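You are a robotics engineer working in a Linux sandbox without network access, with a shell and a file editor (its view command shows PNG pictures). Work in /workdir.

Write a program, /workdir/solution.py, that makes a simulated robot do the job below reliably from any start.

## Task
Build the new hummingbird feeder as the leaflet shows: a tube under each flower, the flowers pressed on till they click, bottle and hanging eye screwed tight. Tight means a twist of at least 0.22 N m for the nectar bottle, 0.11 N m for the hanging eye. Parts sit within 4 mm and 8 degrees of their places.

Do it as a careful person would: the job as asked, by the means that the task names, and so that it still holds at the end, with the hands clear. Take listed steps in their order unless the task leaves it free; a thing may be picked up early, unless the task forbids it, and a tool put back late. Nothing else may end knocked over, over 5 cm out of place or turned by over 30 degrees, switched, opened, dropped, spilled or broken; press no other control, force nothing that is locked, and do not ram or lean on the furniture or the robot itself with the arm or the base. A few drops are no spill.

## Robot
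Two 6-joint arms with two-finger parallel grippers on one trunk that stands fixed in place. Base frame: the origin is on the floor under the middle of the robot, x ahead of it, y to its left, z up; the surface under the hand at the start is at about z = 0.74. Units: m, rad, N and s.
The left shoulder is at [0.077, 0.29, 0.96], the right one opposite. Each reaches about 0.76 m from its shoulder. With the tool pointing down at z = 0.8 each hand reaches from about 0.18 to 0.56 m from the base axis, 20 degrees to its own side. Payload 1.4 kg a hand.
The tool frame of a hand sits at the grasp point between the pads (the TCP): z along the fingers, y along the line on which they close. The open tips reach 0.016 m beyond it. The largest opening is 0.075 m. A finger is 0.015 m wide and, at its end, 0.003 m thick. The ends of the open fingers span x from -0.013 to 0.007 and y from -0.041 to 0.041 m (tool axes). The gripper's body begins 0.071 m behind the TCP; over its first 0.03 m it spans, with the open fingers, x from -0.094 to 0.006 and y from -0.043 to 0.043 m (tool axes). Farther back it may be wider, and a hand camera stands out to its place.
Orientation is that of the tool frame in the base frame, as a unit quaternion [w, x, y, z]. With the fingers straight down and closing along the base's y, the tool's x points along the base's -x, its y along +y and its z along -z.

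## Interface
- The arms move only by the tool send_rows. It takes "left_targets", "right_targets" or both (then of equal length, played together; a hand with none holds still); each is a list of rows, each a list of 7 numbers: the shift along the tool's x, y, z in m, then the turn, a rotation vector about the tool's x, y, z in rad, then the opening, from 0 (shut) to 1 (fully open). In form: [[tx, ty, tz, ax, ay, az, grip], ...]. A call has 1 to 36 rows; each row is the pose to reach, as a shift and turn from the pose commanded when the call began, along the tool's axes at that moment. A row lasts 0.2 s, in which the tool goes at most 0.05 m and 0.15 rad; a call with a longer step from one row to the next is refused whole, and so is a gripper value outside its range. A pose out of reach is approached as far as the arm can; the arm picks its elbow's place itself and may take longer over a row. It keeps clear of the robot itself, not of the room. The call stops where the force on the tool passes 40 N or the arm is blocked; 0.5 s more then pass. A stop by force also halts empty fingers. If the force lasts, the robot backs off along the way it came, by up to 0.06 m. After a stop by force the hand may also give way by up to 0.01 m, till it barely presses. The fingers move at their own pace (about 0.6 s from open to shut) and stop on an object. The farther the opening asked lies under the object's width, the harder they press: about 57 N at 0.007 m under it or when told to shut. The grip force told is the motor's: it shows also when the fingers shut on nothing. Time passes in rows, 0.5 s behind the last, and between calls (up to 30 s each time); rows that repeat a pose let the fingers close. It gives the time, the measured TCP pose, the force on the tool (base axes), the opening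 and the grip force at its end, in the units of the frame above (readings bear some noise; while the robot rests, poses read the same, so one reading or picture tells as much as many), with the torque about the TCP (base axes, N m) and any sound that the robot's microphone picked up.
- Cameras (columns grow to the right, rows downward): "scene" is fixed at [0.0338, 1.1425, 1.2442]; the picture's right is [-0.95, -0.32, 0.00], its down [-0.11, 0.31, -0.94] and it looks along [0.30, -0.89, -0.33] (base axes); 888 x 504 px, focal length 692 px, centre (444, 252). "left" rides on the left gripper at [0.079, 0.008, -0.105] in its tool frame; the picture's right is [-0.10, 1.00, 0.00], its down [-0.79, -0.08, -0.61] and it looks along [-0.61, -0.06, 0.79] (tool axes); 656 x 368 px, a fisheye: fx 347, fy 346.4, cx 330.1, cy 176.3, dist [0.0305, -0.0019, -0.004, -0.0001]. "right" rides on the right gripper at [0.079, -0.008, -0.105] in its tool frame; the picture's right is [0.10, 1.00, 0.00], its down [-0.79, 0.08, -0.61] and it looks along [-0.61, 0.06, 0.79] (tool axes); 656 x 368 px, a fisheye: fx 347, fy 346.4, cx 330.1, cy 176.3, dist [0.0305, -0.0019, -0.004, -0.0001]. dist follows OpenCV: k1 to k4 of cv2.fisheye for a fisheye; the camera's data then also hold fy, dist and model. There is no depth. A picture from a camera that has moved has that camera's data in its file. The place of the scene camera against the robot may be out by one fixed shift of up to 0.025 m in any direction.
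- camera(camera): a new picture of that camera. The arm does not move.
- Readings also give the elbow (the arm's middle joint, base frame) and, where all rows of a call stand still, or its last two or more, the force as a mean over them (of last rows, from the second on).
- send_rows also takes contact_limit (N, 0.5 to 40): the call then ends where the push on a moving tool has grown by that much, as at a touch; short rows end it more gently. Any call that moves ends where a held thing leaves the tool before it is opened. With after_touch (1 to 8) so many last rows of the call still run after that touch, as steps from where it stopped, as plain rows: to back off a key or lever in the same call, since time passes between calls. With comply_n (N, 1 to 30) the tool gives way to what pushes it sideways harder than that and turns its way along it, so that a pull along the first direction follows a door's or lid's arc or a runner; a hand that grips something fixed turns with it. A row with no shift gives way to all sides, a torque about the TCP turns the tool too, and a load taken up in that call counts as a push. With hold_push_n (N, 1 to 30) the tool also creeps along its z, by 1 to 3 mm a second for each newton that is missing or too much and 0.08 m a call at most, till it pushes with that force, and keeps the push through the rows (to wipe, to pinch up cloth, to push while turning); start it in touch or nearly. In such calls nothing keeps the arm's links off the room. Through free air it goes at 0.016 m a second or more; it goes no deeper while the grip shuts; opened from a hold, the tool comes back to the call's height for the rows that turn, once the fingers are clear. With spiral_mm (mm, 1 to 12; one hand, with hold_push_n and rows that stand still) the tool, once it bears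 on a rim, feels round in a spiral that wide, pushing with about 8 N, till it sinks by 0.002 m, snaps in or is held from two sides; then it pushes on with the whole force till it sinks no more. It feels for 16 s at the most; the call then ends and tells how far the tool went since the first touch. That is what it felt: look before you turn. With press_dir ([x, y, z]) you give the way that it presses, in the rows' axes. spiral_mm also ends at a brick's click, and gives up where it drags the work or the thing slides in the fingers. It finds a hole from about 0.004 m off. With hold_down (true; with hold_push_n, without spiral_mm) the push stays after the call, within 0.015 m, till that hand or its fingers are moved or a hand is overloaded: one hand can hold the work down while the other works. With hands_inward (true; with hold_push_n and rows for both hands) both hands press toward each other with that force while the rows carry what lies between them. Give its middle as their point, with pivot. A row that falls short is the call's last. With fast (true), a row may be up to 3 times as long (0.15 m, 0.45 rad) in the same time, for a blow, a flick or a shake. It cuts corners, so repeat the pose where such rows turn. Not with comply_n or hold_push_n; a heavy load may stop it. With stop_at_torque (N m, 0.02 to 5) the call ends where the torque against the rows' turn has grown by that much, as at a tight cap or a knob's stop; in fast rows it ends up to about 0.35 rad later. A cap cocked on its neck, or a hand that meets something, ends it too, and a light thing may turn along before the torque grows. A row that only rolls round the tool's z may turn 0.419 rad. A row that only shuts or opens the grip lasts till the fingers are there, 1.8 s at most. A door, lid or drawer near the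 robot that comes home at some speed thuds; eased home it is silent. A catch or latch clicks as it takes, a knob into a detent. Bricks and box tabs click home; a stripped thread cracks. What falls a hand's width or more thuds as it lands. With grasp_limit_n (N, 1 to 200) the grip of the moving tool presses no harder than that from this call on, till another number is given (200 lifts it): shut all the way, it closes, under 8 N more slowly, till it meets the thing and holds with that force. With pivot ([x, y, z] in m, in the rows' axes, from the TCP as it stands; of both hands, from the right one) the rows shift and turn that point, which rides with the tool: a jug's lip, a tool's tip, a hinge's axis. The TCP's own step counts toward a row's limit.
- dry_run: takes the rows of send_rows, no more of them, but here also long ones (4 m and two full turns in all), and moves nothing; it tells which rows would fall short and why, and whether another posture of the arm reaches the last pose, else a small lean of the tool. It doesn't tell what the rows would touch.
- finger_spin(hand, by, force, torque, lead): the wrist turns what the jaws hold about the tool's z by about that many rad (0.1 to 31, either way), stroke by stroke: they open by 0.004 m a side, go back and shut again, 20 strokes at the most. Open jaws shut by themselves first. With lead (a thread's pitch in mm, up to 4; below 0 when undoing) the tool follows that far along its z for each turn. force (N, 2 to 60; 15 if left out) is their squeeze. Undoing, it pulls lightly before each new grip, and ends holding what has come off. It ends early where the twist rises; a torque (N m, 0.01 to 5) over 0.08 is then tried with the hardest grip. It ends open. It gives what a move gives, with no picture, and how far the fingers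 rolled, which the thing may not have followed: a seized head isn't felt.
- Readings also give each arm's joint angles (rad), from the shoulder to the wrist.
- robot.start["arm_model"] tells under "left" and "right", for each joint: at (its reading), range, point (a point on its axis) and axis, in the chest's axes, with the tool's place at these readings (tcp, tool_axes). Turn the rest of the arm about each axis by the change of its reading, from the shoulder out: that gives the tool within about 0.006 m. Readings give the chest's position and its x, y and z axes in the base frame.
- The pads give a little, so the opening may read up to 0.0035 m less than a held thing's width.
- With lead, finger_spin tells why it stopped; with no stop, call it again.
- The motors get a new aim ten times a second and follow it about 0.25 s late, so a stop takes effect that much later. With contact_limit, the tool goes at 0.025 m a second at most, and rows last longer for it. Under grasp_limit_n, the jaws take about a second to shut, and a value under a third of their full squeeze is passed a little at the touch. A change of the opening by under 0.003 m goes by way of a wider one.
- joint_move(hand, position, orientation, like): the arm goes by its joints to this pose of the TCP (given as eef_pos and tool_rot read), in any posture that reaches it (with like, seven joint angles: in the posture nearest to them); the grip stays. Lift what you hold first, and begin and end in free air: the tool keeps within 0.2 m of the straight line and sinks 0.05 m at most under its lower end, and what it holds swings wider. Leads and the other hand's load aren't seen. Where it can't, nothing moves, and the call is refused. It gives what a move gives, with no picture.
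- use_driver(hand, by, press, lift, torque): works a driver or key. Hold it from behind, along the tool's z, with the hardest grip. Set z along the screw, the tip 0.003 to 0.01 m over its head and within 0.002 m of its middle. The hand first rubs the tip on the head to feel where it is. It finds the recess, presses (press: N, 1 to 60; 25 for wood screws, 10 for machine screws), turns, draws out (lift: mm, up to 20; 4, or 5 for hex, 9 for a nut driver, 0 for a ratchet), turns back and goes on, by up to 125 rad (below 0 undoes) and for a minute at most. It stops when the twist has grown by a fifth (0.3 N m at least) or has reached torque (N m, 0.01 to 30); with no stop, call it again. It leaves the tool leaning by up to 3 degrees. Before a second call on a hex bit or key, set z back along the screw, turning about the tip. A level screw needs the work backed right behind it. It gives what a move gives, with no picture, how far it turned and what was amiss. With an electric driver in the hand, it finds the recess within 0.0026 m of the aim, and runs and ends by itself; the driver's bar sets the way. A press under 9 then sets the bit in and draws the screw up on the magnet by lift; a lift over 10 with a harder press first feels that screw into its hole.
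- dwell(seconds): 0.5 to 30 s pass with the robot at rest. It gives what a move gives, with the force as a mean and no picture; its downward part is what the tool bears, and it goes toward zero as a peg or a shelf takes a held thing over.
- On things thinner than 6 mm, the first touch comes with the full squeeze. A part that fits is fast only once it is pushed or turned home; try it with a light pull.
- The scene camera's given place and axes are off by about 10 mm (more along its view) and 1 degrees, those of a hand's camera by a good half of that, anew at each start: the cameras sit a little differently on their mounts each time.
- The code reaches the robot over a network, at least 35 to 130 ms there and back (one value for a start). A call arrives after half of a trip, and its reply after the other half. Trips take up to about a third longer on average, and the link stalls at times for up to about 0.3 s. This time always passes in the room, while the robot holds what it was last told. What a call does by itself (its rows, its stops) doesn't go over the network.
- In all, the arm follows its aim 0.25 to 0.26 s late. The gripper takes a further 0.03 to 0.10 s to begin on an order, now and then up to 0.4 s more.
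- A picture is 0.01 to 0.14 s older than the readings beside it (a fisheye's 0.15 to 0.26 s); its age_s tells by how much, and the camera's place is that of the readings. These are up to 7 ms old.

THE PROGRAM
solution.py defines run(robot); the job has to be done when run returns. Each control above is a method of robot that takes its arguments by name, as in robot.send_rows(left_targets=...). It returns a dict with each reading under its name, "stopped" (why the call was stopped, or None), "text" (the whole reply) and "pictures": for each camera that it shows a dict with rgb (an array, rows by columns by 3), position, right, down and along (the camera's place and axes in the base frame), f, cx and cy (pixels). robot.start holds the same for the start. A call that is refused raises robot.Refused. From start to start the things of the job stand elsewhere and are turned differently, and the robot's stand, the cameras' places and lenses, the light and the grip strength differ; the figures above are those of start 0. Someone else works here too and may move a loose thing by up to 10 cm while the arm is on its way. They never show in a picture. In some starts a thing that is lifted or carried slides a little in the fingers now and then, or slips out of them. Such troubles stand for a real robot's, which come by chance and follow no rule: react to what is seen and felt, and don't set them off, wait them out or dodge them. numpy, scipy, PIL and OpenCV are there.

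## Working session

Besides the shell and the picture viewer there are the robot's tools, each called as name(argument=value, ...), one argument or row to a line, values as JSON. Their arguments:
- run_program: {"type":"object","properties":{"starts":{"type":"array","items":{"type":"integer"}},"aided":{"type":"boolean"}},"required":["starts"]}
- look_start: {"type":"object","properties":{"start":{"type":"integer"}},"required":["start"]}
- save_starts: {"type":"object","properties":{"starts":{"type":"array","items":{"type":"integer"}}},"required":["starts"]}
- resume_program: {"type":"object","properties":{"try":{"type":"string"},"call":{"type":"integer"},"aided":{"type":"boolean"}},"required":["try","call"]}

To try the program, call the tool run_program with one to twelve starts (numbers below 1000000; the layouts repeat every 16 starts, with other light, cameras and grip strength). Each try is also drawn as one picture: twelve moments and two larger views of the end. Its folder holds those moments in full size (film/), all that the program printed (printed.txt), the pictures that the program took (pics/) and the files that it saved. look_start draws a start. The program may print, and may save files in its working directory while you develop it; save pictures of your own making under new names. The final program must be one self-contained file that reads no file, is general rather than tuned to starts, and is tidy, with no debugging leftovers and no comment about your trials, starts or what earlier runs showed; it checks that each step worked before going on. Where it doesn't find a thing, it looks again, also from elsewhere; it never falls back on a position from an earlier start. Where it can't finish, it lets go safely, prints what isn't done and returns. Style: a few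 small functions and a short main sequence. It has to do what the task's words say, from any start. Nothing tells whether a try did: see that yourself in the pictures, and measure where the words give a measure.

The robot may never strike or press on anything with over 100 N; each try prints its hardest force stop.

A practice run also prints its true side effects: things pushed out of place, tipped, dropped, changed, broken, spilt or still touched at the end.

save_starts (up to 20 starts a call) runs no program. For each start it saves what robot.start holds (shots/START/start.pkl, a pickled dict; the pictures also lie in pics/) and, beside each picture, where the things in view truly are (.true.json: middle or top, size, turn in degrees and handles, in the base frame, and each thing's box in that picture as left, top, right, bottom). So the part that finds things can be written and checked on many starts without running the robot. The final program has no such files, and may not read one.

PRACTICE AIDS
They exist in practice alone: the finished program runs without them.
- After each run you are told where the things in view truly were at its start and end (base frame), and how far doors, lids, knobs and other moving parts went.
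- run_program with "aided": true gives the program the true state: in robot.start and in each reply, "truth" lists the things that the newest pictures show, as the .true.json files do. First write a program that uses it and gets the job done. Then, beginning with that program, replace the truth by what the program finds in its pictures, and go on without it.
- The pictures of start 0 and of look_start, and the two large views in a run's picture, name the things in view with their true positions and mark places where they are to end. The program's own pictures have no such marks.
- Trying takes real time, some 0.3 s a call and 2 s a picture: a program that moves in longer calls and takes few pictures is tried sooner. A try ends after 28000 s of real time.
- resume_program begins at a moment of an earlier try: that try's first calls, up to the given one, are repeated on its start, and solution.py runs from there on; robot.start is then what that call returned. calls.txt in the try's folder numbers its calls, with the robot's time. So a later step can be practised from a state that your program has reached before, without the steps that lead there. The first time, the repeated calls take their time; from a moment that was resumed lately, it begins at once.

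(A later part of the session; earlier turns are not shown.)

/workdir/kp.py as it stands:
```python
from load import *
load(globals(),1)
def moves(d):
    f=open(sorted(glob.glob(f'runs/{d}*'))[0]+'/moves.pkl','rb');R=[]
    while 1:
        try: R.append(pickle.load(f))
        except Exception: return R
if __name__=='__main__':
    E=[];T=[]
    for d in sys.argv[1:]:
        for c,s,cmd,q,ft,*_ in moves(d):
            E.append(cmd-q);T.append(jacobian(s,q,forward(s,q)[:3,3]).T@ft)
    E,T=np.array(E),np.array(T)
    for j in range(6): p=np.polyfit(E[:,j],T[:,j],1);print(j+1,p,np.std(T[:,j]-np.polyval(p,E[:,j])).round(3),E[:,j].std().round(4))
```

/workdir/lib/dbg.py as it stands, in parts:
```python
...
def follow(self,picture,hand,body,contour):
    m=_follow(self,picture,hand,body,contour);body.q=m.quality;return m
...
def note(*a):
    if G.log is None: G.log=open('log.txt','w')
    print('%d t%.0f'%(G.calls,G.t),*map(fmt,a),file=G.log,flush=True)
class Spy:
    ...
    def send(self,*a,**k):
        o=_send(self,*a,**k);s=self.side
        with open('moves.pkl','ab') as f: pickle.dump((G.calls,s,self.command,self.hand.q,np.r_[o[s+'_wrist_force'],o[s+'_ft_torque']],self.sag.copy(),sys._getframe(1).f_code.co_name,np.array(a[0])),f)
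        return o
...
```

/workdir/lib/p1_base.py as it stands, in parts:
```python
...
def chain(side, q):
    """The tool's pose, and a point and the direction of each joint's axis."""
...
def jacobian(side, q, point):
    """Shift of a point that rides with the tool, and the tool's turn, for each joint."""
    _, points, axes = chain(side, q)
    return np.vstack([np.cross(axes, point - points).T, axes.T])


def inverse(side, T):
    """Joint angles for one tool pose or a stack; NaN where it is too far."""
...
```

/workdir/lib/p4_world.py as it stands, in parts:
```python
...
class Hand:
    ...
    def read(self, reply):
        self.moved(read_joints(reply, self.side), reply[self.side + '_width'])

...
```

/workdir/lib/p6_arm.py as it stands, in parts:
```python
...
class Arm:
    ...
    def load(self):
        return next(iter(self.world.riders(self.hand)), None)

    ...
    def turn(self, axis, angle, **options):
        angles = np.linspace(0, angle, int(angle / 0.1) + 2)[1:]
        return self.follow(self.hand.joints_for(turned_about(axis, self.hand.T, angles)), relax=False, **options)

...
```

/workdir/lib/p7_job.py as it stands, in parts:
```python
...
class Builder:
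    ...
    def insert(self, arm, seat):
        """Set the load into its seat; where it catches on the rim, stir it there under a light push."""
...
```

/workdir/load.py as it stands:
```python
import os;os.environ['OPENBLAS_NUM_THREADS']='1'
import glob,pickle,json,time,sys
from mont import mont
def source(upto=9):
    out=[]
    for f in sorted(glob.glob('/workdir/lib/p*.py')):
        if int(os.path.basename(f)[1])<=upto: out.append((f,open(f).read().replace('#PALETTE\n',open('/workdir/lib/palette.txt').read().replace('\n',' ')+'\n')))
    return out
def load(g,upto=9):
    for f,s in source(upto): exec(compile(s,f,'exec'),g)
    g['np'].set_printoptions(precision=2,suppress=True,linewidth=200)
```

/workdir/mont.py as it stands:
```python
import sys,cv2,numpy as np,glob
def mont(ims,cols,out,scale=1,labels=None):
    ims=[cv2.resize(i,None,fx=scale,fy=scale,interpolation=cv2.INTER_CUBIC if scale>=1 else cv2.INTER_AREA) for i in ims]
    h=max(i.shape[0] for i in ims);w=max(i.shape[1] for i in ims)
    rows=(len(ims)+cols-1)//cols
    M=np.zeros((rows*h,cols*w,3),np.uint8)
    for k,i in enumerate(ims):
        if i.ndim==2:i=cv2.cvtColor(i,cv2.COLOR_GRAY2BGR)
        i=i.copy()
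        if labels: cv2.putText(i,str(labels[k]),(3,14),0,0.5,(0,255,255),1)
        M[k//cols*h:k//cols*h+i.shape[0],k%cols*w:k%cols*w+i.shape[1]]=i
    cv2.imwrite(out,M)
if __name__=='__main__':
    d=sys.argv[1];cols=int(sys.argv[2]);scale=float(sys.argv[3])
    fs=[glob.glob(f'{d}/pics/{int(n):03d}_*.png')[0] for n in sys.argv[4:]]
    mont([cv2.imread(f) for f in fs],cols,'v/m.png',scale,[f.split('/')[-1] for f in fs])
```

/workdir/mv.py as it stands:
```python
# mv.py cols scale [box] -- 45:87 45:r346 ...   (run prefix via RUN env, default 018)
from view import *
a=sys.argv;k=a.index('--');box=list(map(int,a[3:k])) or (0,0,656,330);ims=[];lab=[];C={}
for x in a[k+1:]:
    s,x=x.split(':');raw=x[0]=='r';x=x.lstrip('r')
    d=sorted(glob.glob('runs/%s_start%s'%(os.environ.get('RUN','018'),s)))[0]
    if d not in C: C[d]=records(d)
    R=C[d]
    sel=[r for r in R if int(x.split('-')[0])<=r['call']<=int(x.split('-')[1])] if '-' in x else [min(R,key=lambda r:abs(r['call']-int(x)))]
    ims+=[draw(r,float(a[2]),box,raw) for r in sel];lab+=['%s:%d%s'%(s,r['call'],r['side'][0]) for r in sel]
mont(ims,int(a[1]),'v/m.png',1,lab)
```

View /workdir/v/m.png

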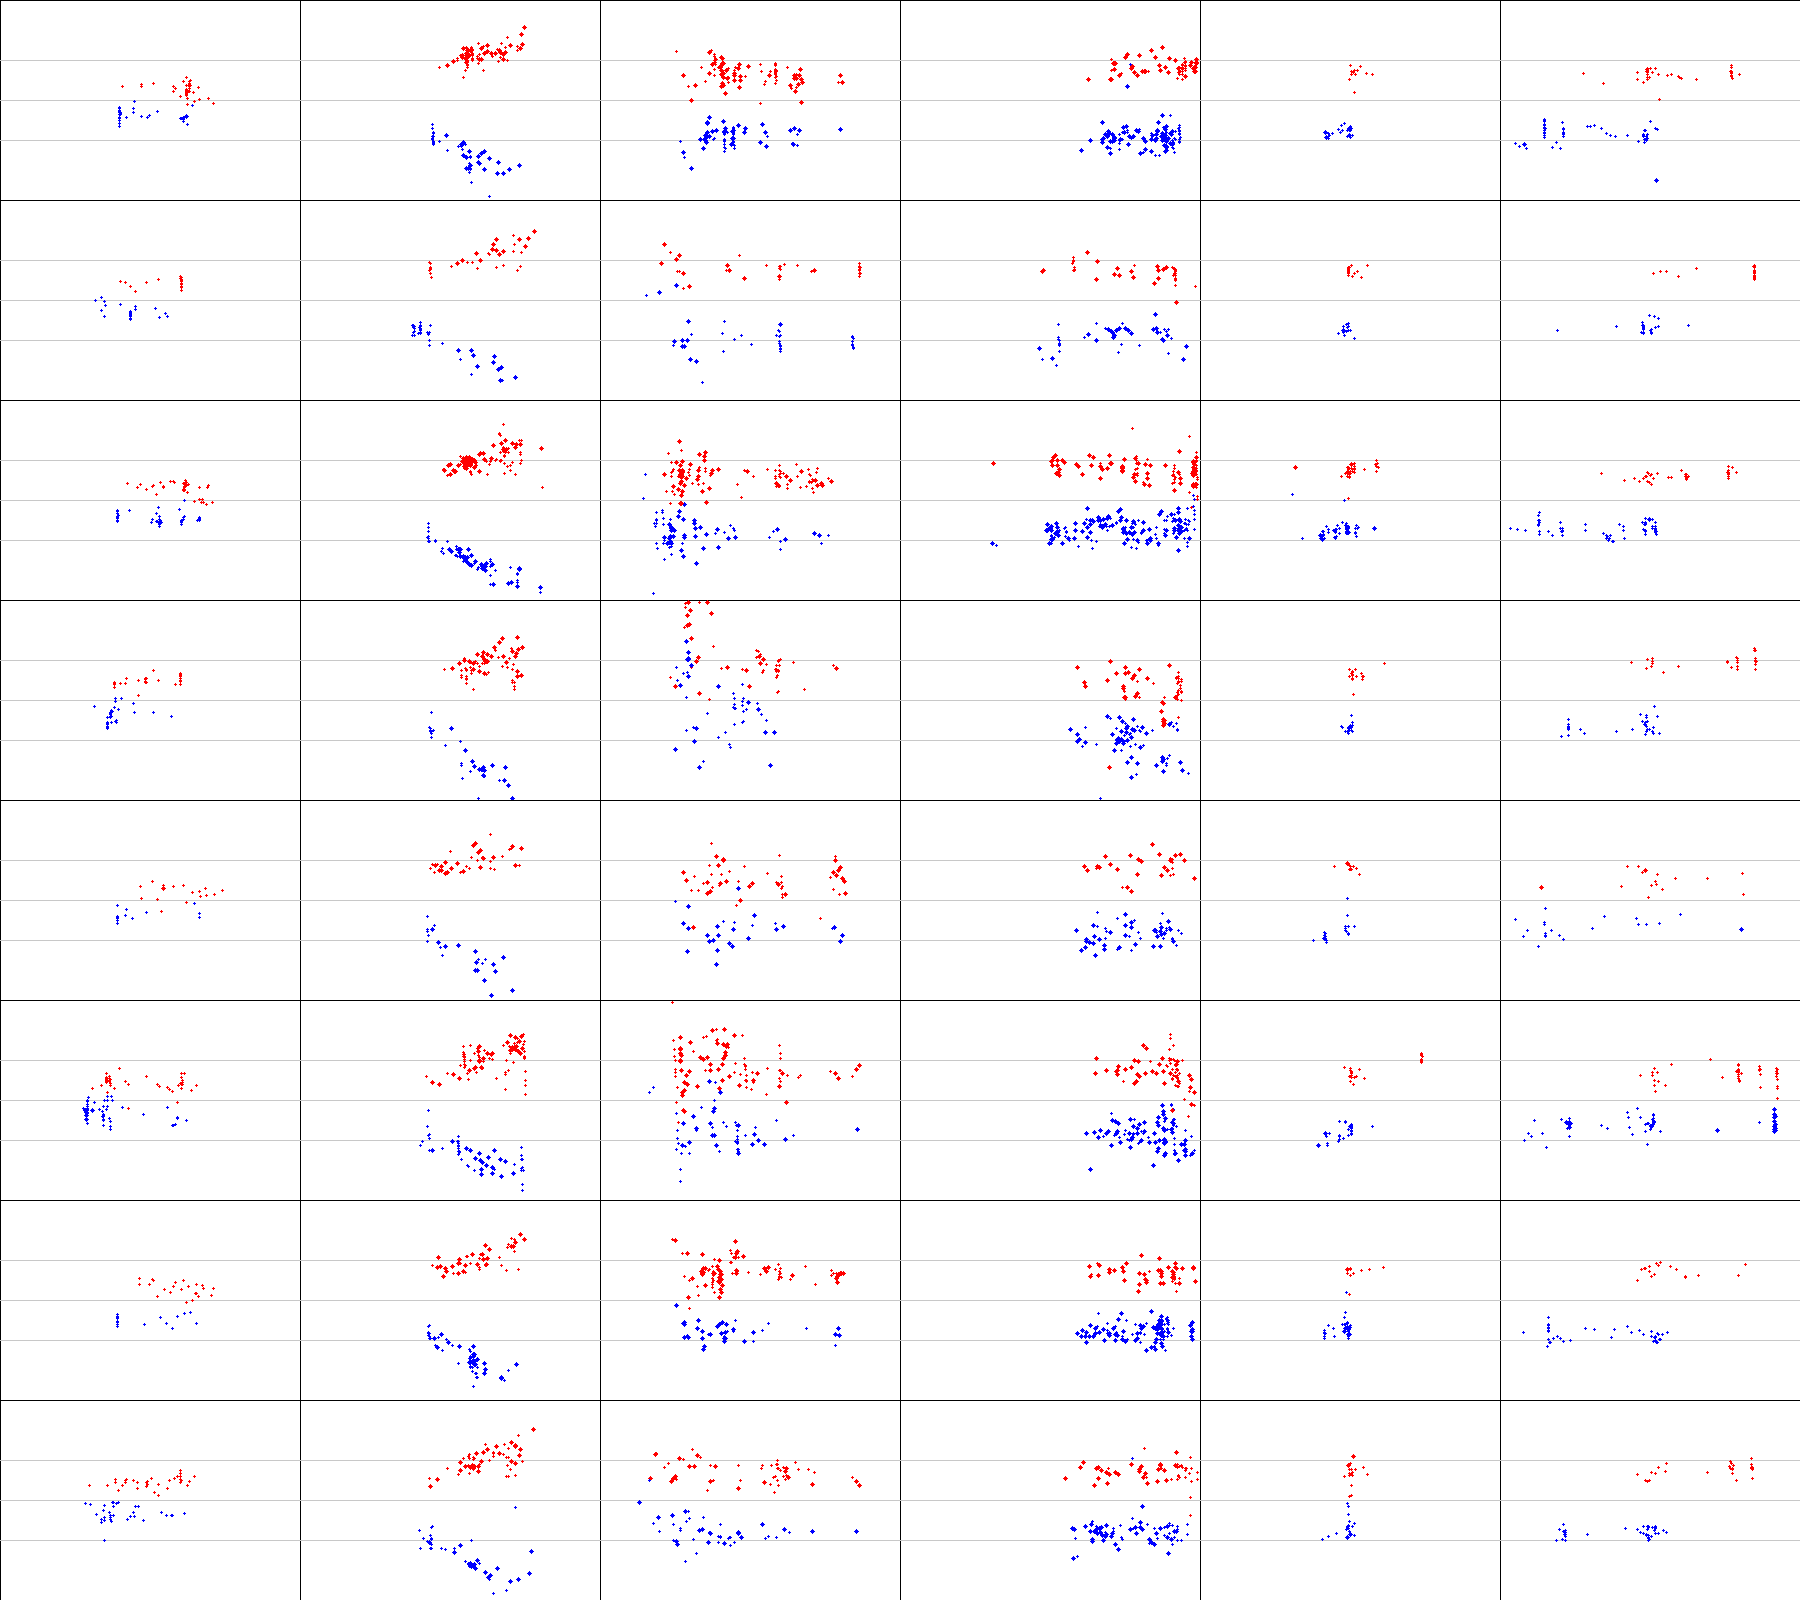

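```bash
cd /workdir; cat > fr2.py <<'EOF'
from kp import *
np.set_printoptions(precision=1,suppress=True,linewidth=200)
D=np.load('/tmp/D.npy')
runs=[32,33,40,41]
W,H=300,200
im=np.full((H*8,W*6,3),255,np.uint8)
for a,(r,l) in enumerate(product(runs,(0,1))):
  jm=[int(x.split()[0]) for x in open(f'runs/018_start{r}/calls.txt') if 'joint_move' in x];N=D[D[:,0]==r,2].max()
  for j in range(6):
    m=(D[:,0]==r)&(D[:,1]==l)&(abs(D[:,4+j])>.99)&(abs(D[:,22+j])>0.02)
    x=D[m,2]/N;y=D[m,10+j]*1e3
    cv2.rectangle(im,(j*W,a*H),(j*W+W,a*H+H),(0,0,0));
    for c in jm: cv2.line(im,(int(j*W+c/N*W),a*H),(int(j*W+c/N*W),a*H+20),(0,200,0))
    for g in (-20,0,20): cv2.line(im,(j*W,a*H+H//2-2*g),(j*W+W,a*H+H//2-2*g),(200,200,200))
    for u,v,s,n in zip(x,y,D[m,4+j],D[m,3]): cv2.circle(im,(int(j*W+u*W),int(a*H+H/2-np.clip(v,-49,49)*2)),1 if n>8 else 2,(0,0,255) if s>0 else (255,0,0),-1)
cv2.imwrite('v/m.png',im)
EOF
python fr2.py
```

```text
(no output)
```

View /workdir/v/m.png

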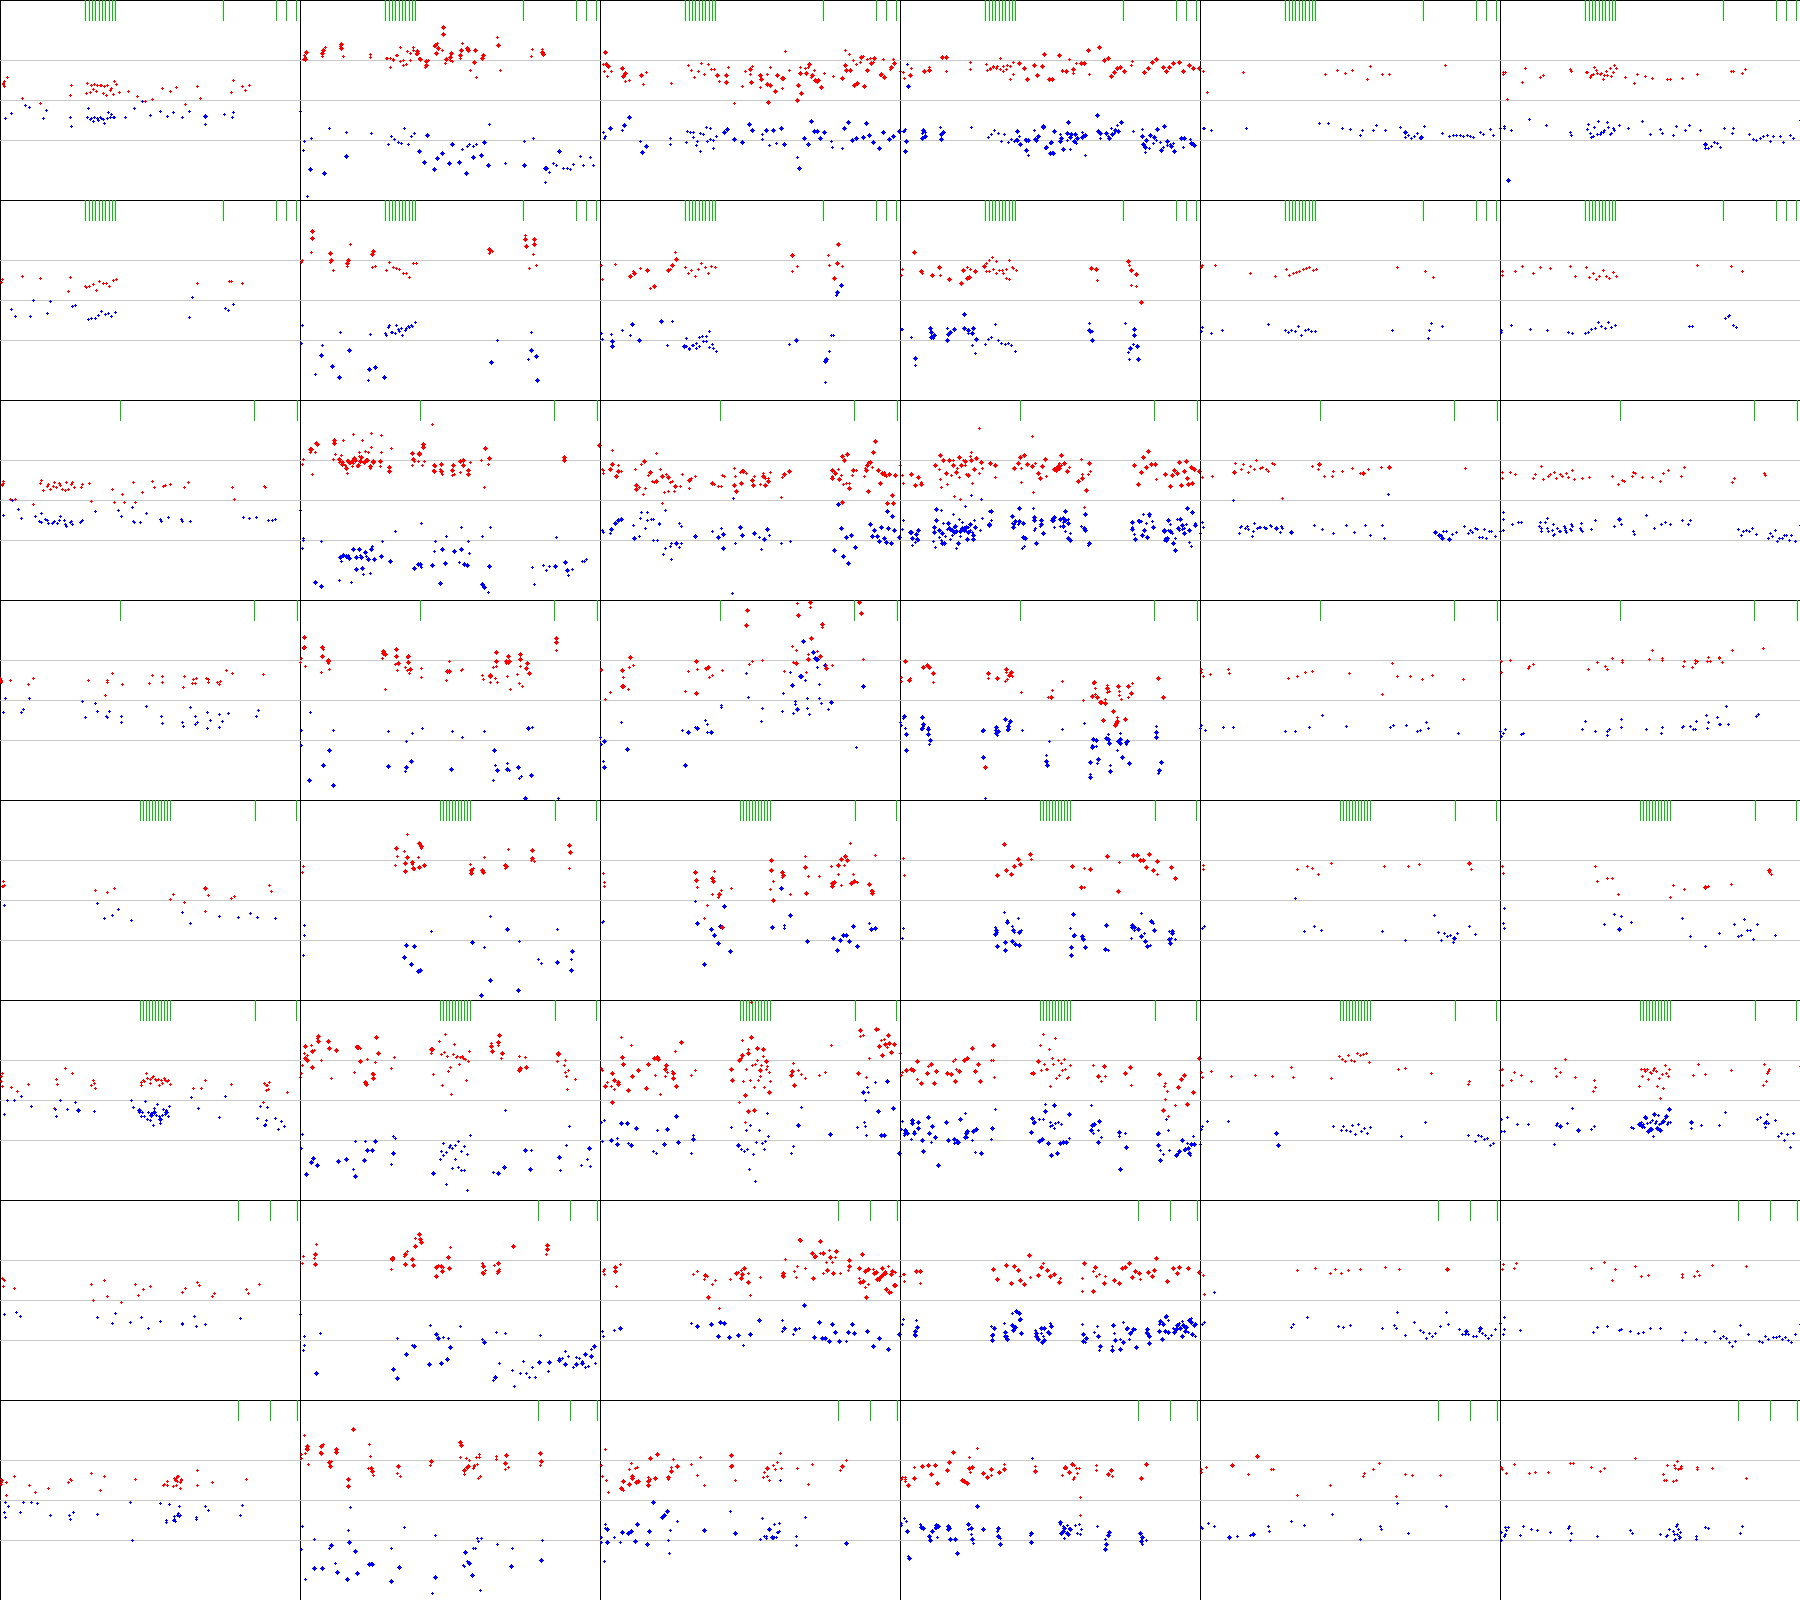

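```bash
cd /workdir; cat > stall.py <<'EOF'
# list looks right after a stall
import sys,glob,re,os
out=[]
for d in sorted(glob.glob('runs/%s_start*'%os.environ.get('RUN','018'))):
    L=open(d+'/log.txt').read().split('\n');kind=None
    for a,b in zip(L,L[1:]):
        m=re.search(r'PICK (\w+)',a)
        if m: kind=m[1];first=True
        if 'stirred' in a and kind==sys.argv[1] and int(b.split()[0])>int(a.split()[0])+1 and first:
            out.append('%s:%d'%(d.split('start')[1],int(a.split()[0])+1));first=False
print(' '.join(out))
EOF
python stall.py tube; python mv.py 6 2.4 270 70 390 200 -- $(python stall.py tube | cut -d' ' -f1-30)
```

```text
32:211 32:313 34:264 34:380 34:447 34:647 34:757 34:860 34:1017 34:1094 34:1193 34:1327 35:205 35:425 35:539 35:594 35:684 35:792 35:905 35:973 35:1061 35:1194 38:142 40:155 40:360 40:451 41:289 41:361 42:161 42:502 42:585
```

View /workdir/v/m.png

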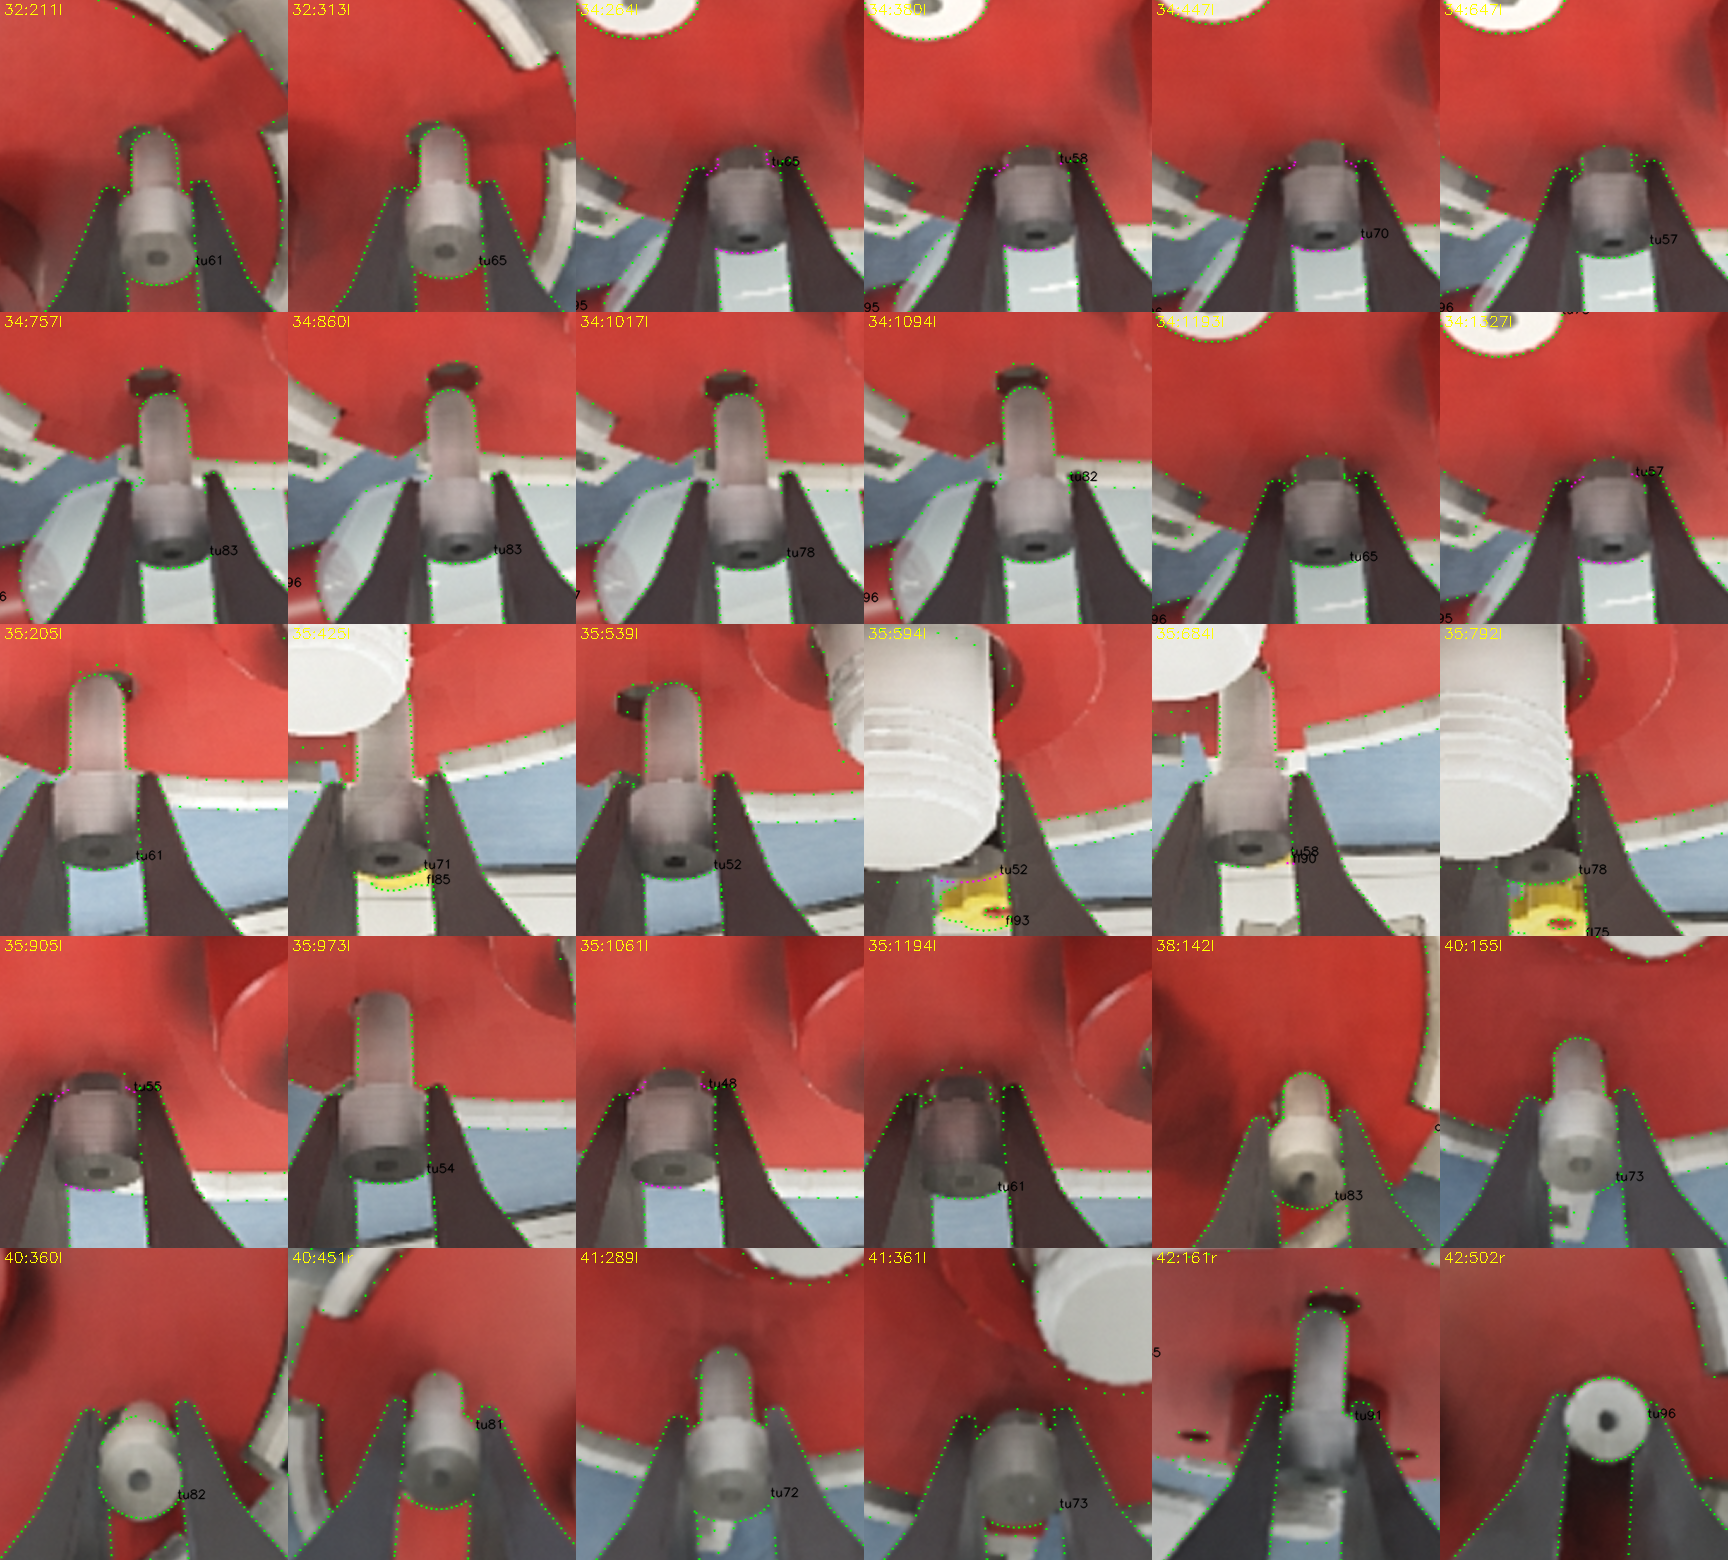

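```bash
cd /workdir; cat > fr3.py <<'EOF'
from kp import *
from scipy.optimize import least_squares
np.set_printoptions(precision=1,suppress=True,linewidth=200)
D=np.load('/tmp/D.npy');q=D[:,16:22]
R=np.array([[norm(p[:2]-SHOULDER['left'][:2]) for p in (c[1][2],c[1][3],c[0][:3,3])] for c in (chain('left',x) for x in q)])
for j in range(6):
  for name,X in (('const',np.ones((len(D),1))),('wrist',np.c_[np.ones(len(D)),R[:,1]]),('q2',np.c_[np.ones(len(D)),np.sin(q[:,1])]),('all',np.c_[np.ones(len(D)),R])):
    m=(abs(D[:,4+j])>.99)&(abs(D[:,22+j])>0.02)&(D[:,2]<600);s=D[m,4+j];y=D[m,10+j]*1e3
    A=np.c_[X[m]*s[:,None],np.ones(m.sum())]
    r=least_squares(lambda p:A@p-y,np.zeros(A.shape[1]),loss='soft_l1',f_scale=3)
    print(j+1,name,r.x,'mad %.1f'%np.median(abs(r.fun)))
for r in np.unique(D[:,0]):
  for l in (0,1):
    o=[]
    for j in range(6):
        m=(abs(D[:,4+j])>.99)&(abs(D[:,22+j])>0.02)&(D[:,0]==r)&(D[:,1]==l)&(D[:,2]<900);s=D[m,4+j];y=D[m,10+j]*1e3
        if j==1: y=y-s*(22*np.sin(q[m,1]))
        o.append((np.median(y[s>0])-np.median(y[s<0]))/2)
    print(int(r),l,np.array(o),end='   ' if l==0 else '\n')
EOF
python fr3.py; cat dev_full.py load.py
```

```text
1 const [ 8.  -0.1] mad 2.2
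1 wrist [ 12.3 -11.4  -0.1] mad 2.2
1 q2 [ 9.4 -3.2 -0.1] mad 2.2
1 all [ 10.4  -8.7 -10.3   7.3  -0.1] mad 2.2
2 const [23.2 -2.4] mad 4.6
2 wrist [ 4.8 51.3 -4. ] mad 3.3
2 q2 [16.1 16.6 -4.3] mad 3.0
2 all [13.1 55.2 -4.2 11.8 -4.2] mad 3.0
3 const [15.4 -2.8] mad 4.3
3 wrist [17.9 -6.8 -3. ] mad 4.3
3 q2 [16.7 -3.  -3. ] mad 4.2
3 all [  9.4 -48.5  30.4   3.8  -2.8] mad 4.2
4 const [16.1 -0.6] mad 3.4
4 wrist [15.2  2.2 -0.6] mad 3.5
4 q2 [15.1  1.9 -0.5] mad 3.5
4 all [ 22.5  45.4 -53.7  18.8  -0.3] mad 3.3
5 const [14.3 -0. ] mad 1.6
5 wrist [15.4 -3.  -0. ] mad 1.6
5 q2 [14.5 -0.5 -0. ] mad 1.6
5 all [ 18.4  16.3 -25.    7.7   0. ] mad 1.6
6 const [14.7 -0.3] mad 2.3
6 wrist [16.3 -4.1 -0.3] mad 2.3
6 q2 [15.4 -1.5 -0.3] mad 2.2
6 all [ 14.  -12.3  19.5 -13.   -0.4] mad 2.2
32 0 [ 7.1 13.4 15.3 16.9 14.3 14. ]   32 1 [ 7.6 14.1 18.6 16.3 15.3 13.8]
33 0 [ 8.5 13.5 13.8 15.1 14.6 13. ]   33 1 [ 7.6 10.4 15.3 13.  13.6 17.1]
34 0 [ 8.5 14.6 14.8 14.4 15.1 13.7]   34 1 [ 7.7 15.5 14.6 16.6 13.1 13.7]
35 0 [10.  15.3 19.4 10.5 17.4 15.8]   35 1 [ 7.9 13.3 14.2 20.4 15.3 11. ]
36 0 [ 9.8 10.1 11.8 15.1  6.5 17.3]   36 1 [ 9.5 14.1 15.5 16.  13.6 13.4]
38 0 [ 5.7 14.1 14.8 14.7 12.8 13.7]   38 1 [ 8.4 12.1 13.6 14.2 15.  12.8]
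39 0 [ 7.6 12.  14.  17.5 16.6 16. ]   39 1 [ 3.8 15.8 16.6 16.7 14.3 14.8]
40 0 [ 6.2 13.4 10.4 16.7 15.3 10.6]   40 1 [ 7.7 12.4 17.7 15.4 16.7 12.4]
41 0 [ 8.1 13.3 13.8 14.2 13.7 15.3]   41 1 [ 8.3 13.8 14.6 14.6 14.5 16.1]
42 0 [ 7.6 13.  17.3 18.4 14.8 13.8]   42 1 [ 6.7 12.8 17.8 18.4 14.2 11. ]
43 0 [ 7.8 14.  15.2 15.7 13.9 14.3]   43 1 [ 5.7 14.7 14.7 15.5 14.1 16.7]
45 0 [ 9.8 15.1 17.7 15.4 14.3 16.9]   45 1 [ 9.3 17.2 15.9 16.5 16.1 16.7]
import sys;sys.path.insert(0,'/workdir')
from load import *
load(globals());exec(open('/workdir/lib/dbg.py').read())
@guarded
def run(robot):
    b=Builder(robot);b.survey();note('SURVEY',{k:len(b.world.things(k)) for k in KINDS if b.world.lacks(k)},*[describe(x) for x in b.world.things() if x.credit<2 or lean(x.pose())>.2 or x.kind=='basin']);save(b,'survey')
    build(b,PLACES);save(b,'end')
import os;os.environ['OPENBLAS_NUM_THREADS']='1'
import glob,pickle,json,time,sys
from mont import mont
def source(upto=9):
    out=[]
    for f in sorted(glob.glob('/workdir/lib/p*.py')):
        if int(os.path.basename(f)[1])<=upto: out.append((f,open(f).read().replace('#PALETTE\n',open('/workdir/lib/palette.txt').read().replace('\n',' ')+'\n')))
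    return out
def load(g,upto=9):
    for f,s in source(upto): exec(compile(s,f,'exec'),g)
    g['np'].set_printoptions(precision=2,suppress=True,linewidth=200)
```

```bash
cd /workdir; cat > dev_dither.py <<'EOF'
import sys;sys.path.insert(0,'/workdir')
from load import *
load(globals());exec(open('/workdir/lib/dbg.py').read())
@guarded
def run(robot):
    b=Builder(robot);a=b.arms['left'];h=a.hand;a.opening=0.01;rng=np.random.default_rng(1);L=[]
    def F(q): return np.array([8,16+17*np.sin(q[1]),15.4,16,14.3,14.7])*MM
    def go(name,C,target):
        q0,c0,t0=h.q,a.command,time.time();o=a.send(C)
        L.append(dict(name=name,C=np.array(C),q0=q0,c0=c0,q=h.q,target=target,dt=time.time()-t0,t=o['t'],ft=np.r_[o['left_wrist_force'],o['left_ft_torque']]));pickle.dump(L,open('L.pkl','wb'))
    def wave(A,rep=1): return np.repeat(np.array(A)*(-1)**np.arange(len(A)),rep)
    S={'A':wave(np.linspace(2.3,0.9,9)),'B':wave(np.linspace(2.3,0.9,18)),'C':wave(np.linspace(1.7,0.8,7),2),'E':wave(np.linspace(2.0,1.2,4))}
    ph=np.array([1,1,-1,1,1,1])
    for r,tilt in ((0.36,0),(0.47,0.17),(0.55,0.44)):
        T=at(.06,.3,0.84)@turn(z=0.2)@at(r)@turn(y=-tilt)@DOWN
        q=inverse('left',T);a.follow(np.linspace(h.q,q,10)[1:])
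        J=jacobian('left',q,T[:3,3])
        for rep in range(5):
            for k,w in S.items():
                t=q+np.linalg.solve(J,np.r_[rng.normal(0,0.003,3),0,0,0])
                go(k,[*(t+w[:,None]*F(q)*ph),t],t)
                if k in 'AE':
                    t=h.q+np.r_[0,0,0,rng.normal(0,0.005,3)];c=np.r_[a.command[:3],t[3:]]
                    go('w'+k,[*(c+w[:,None]*F(q)*[0,0,0,1,1,1]),c],t)
        for rep in range(14):
            t=h.q;k=rng.uniform(0.8,2.8,6)*rng.choice([-1,1],6)*F(q)
            go('p',[t+k]*(1+rep%2)+[t],t)
    t0=time.time();o=robot.camera(camera='left');note('cam',time.time()-t0)
    note(robot.dry_run(left_targets=[[0,0,0,0,0,0,0.2]]))
EOF
cp dev_dither.py solution.py
```

```text
(no output)
```

run_program(
  starts=[33,40],
  aided=true,
)

```text
start 33: the program ran to its end; ended at 313 s after 137 calls; force stops 0; side effects: none; picture: runs/019_start33/film.png
truly, at the start (base frame, m): feeder basin middle [0.511, -0.006, 0.773], turned -92.0 degrees; feeder cover middle [0.623, 0.323, 0.751], turned 153.0 degrees; feed tube middle [0.378, 0.1, 0.756], turned -114.0 degrees; feeder perch middle [0.318, -0.11, 0.765], turned -88.0 degrees; feed tube middle [0.45, 0.185, 0.756], turned -119.0 degrees; feeder perch middle [0.319, -0.156, 0.765], turned -88.0 degrees; feed tube middle [0.364, 0.143, 0.756], turned 53.0 degrees; feeder perch middle [0.321, -0.202, 0.765], turned -88.0 degrees; feed tube middle [0.387, 0.458, 0.756], turned -46.0 degrees; feeder perch middle [0.322, -0.248, 0.765], turned -88.0 degrees; feed tube middle [0.358, 0.044, 0.756], turned -11.0 degrees; feeder perch middle [0.323, -0.294, 0.765], turned -88.0 degrees; seal ring middle [0.296, 0.318, 0.743], turned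 3.0 degrees; ant moat middle [0.463, 0.459, 0.753], turned -146.0 degrees; feeder flower middle [0.511, 0.154, 0.75], turned 84.0 degrees; feeder flower middle [0.431, -0.44, 0.75], turned -133.0 degrees
truly, at the end (base frame, m): feeder basin middle [0.511, -0.006, 0.773], turned -92.0 degrees; feeder cover middle [0.623, 0.323, 0.751], turned 153.0 degrees; feed tube middle [0.378, 0.1, 0.756], turned -114.0 degrees; feeder perch middle [0.318, -0.11, 0.765], turned -88.0 degrees; feed tube middle [0.45, 0.185, 0.756], turned -119.0 degrees; feeder perch middle [0.319, -0.156, 0.765], turned -88.0 degrees; feed tube middle [0.364, 0.143, 0.756], turned 53.0 degrees; feeder perch middle [0.321, -0.202, 0.765], turned -88.0 degrees; feed tube middle [0.387, 0.458, 0.756], turned -46.0 degrees; feeder perch middle [0.322, -0.248, 0.765], turned -88.0 degrees; feed tube middle [0.358, 0.044, 0.756], turned -11.0 degrees; feeder perch middle [0.323, -0.294, 0.765], turned -88.0 degrees; seal ring middle [0.296, 0.318, 0.743], turned 3.0 degrees; ant moat middle [0.463, 0.459, 0.753], turned -146.0 degrees; feeder flower middle [0.511, 0.154, 0.75], turned 84.0 degrees; feeder flower middle [0.431, -0.44, 0.75], turned -133.0 degrees

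start 40: the program ran to its end; ended at 206 s after 90 calls; force stops 1, the hardest at 40 N; side effects: none; picture: runs/019_start40/film.png
truly, at the start (base frame, m): feeder basin middle [0.355, 0.036, 0.773], turned -81.0 degrees; feeder cover middle [0.421, 0.268, 0.751], turned 2.0 degrees; feed tube middle [0.198, 0.375, 0.756], turned 166.0 degrees; feeder perch middle [0.269, -0.136, 0.765], turned -81.0 degrees; feed tube middle [0.217, 0.248, 0.756], turned -156.0 degrees; feeder perch middle [0.276, -0.181, 0.765], turned -81.0 degrees; feed tube middle [0.489, 0.468, 0.756], turned 94.0 degrees; feeder perch middle [0.283, -0.227, 0.765], turned -81.0 degrees; feed tube middle [0.556, 0.353, 0.756], turned 153.0 degrees; feeder perch middle [0.29, -0.272, 0.765], turned -81.0 degrees; feed tube middle [0.367, 0.399, 0.756], turned 171.0 degrees; feeder perch middle [0.297, -0.318, 0.765], turned -81.0 degrees; seal ring middle [0.34, 0.448, 0.743], turned 84.0 degrees; ant moat middle [0.418, 0.484, 0.753], turned 98.0 degrees; feeder flower middle [0.206, -0.184, 0.75], turned 132.0 degrees; feeder flower middle [0.192, -0.024, 0.75], turned 32.0 degrees
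truly, at the end (base frame, m): feeder basin middle [0.355, 0.036, 0.773], turned -81.0 degrees; feeder cover middle [0.421, 0.268, 0.751], turned 2.0 degrees; feed tube middle [0.198, 0.375, 0.756], turned 166.0 degrees; feeder perch middle [0.269, -0.136, 0.765], turned -81.0 degrees; feed tube middle [0.217, 0.248, 0.756], turned -156.0 degrees; feeder perch middle [0.276, -0.181, 0.765], turned -81.0 degrees; feed tube middle [0.489, 0.468, 0.756], turned 94.0 degrees; feeder perch middle [0.283, -0.227, 0.765], turned -81.0 degrees; feed tube middle [0.556, 0.353, 0.756], turned 153.0 degrees; feeder perch middle [0.29, -0.272, 0.765], turned -81.0 degrees; feed tube middle [0.367, 0.399, 0.756], turned 171.0 degrees; feeder perch middle [0.297, -0.318, 0.765], turned -81.0 degrees; seal ring middle [0.34, 0.448, 0.743], turned 84.0 degrees; ant moat middle [0.418, 0.484, 0.753], turned 98.0 degrees; feeder flower middle [0.206, -0.184, 0.75], turned 132.0 degrees; feeder flower middle [0.192, -0.024, 0.75], turned 32.0 degrees
```

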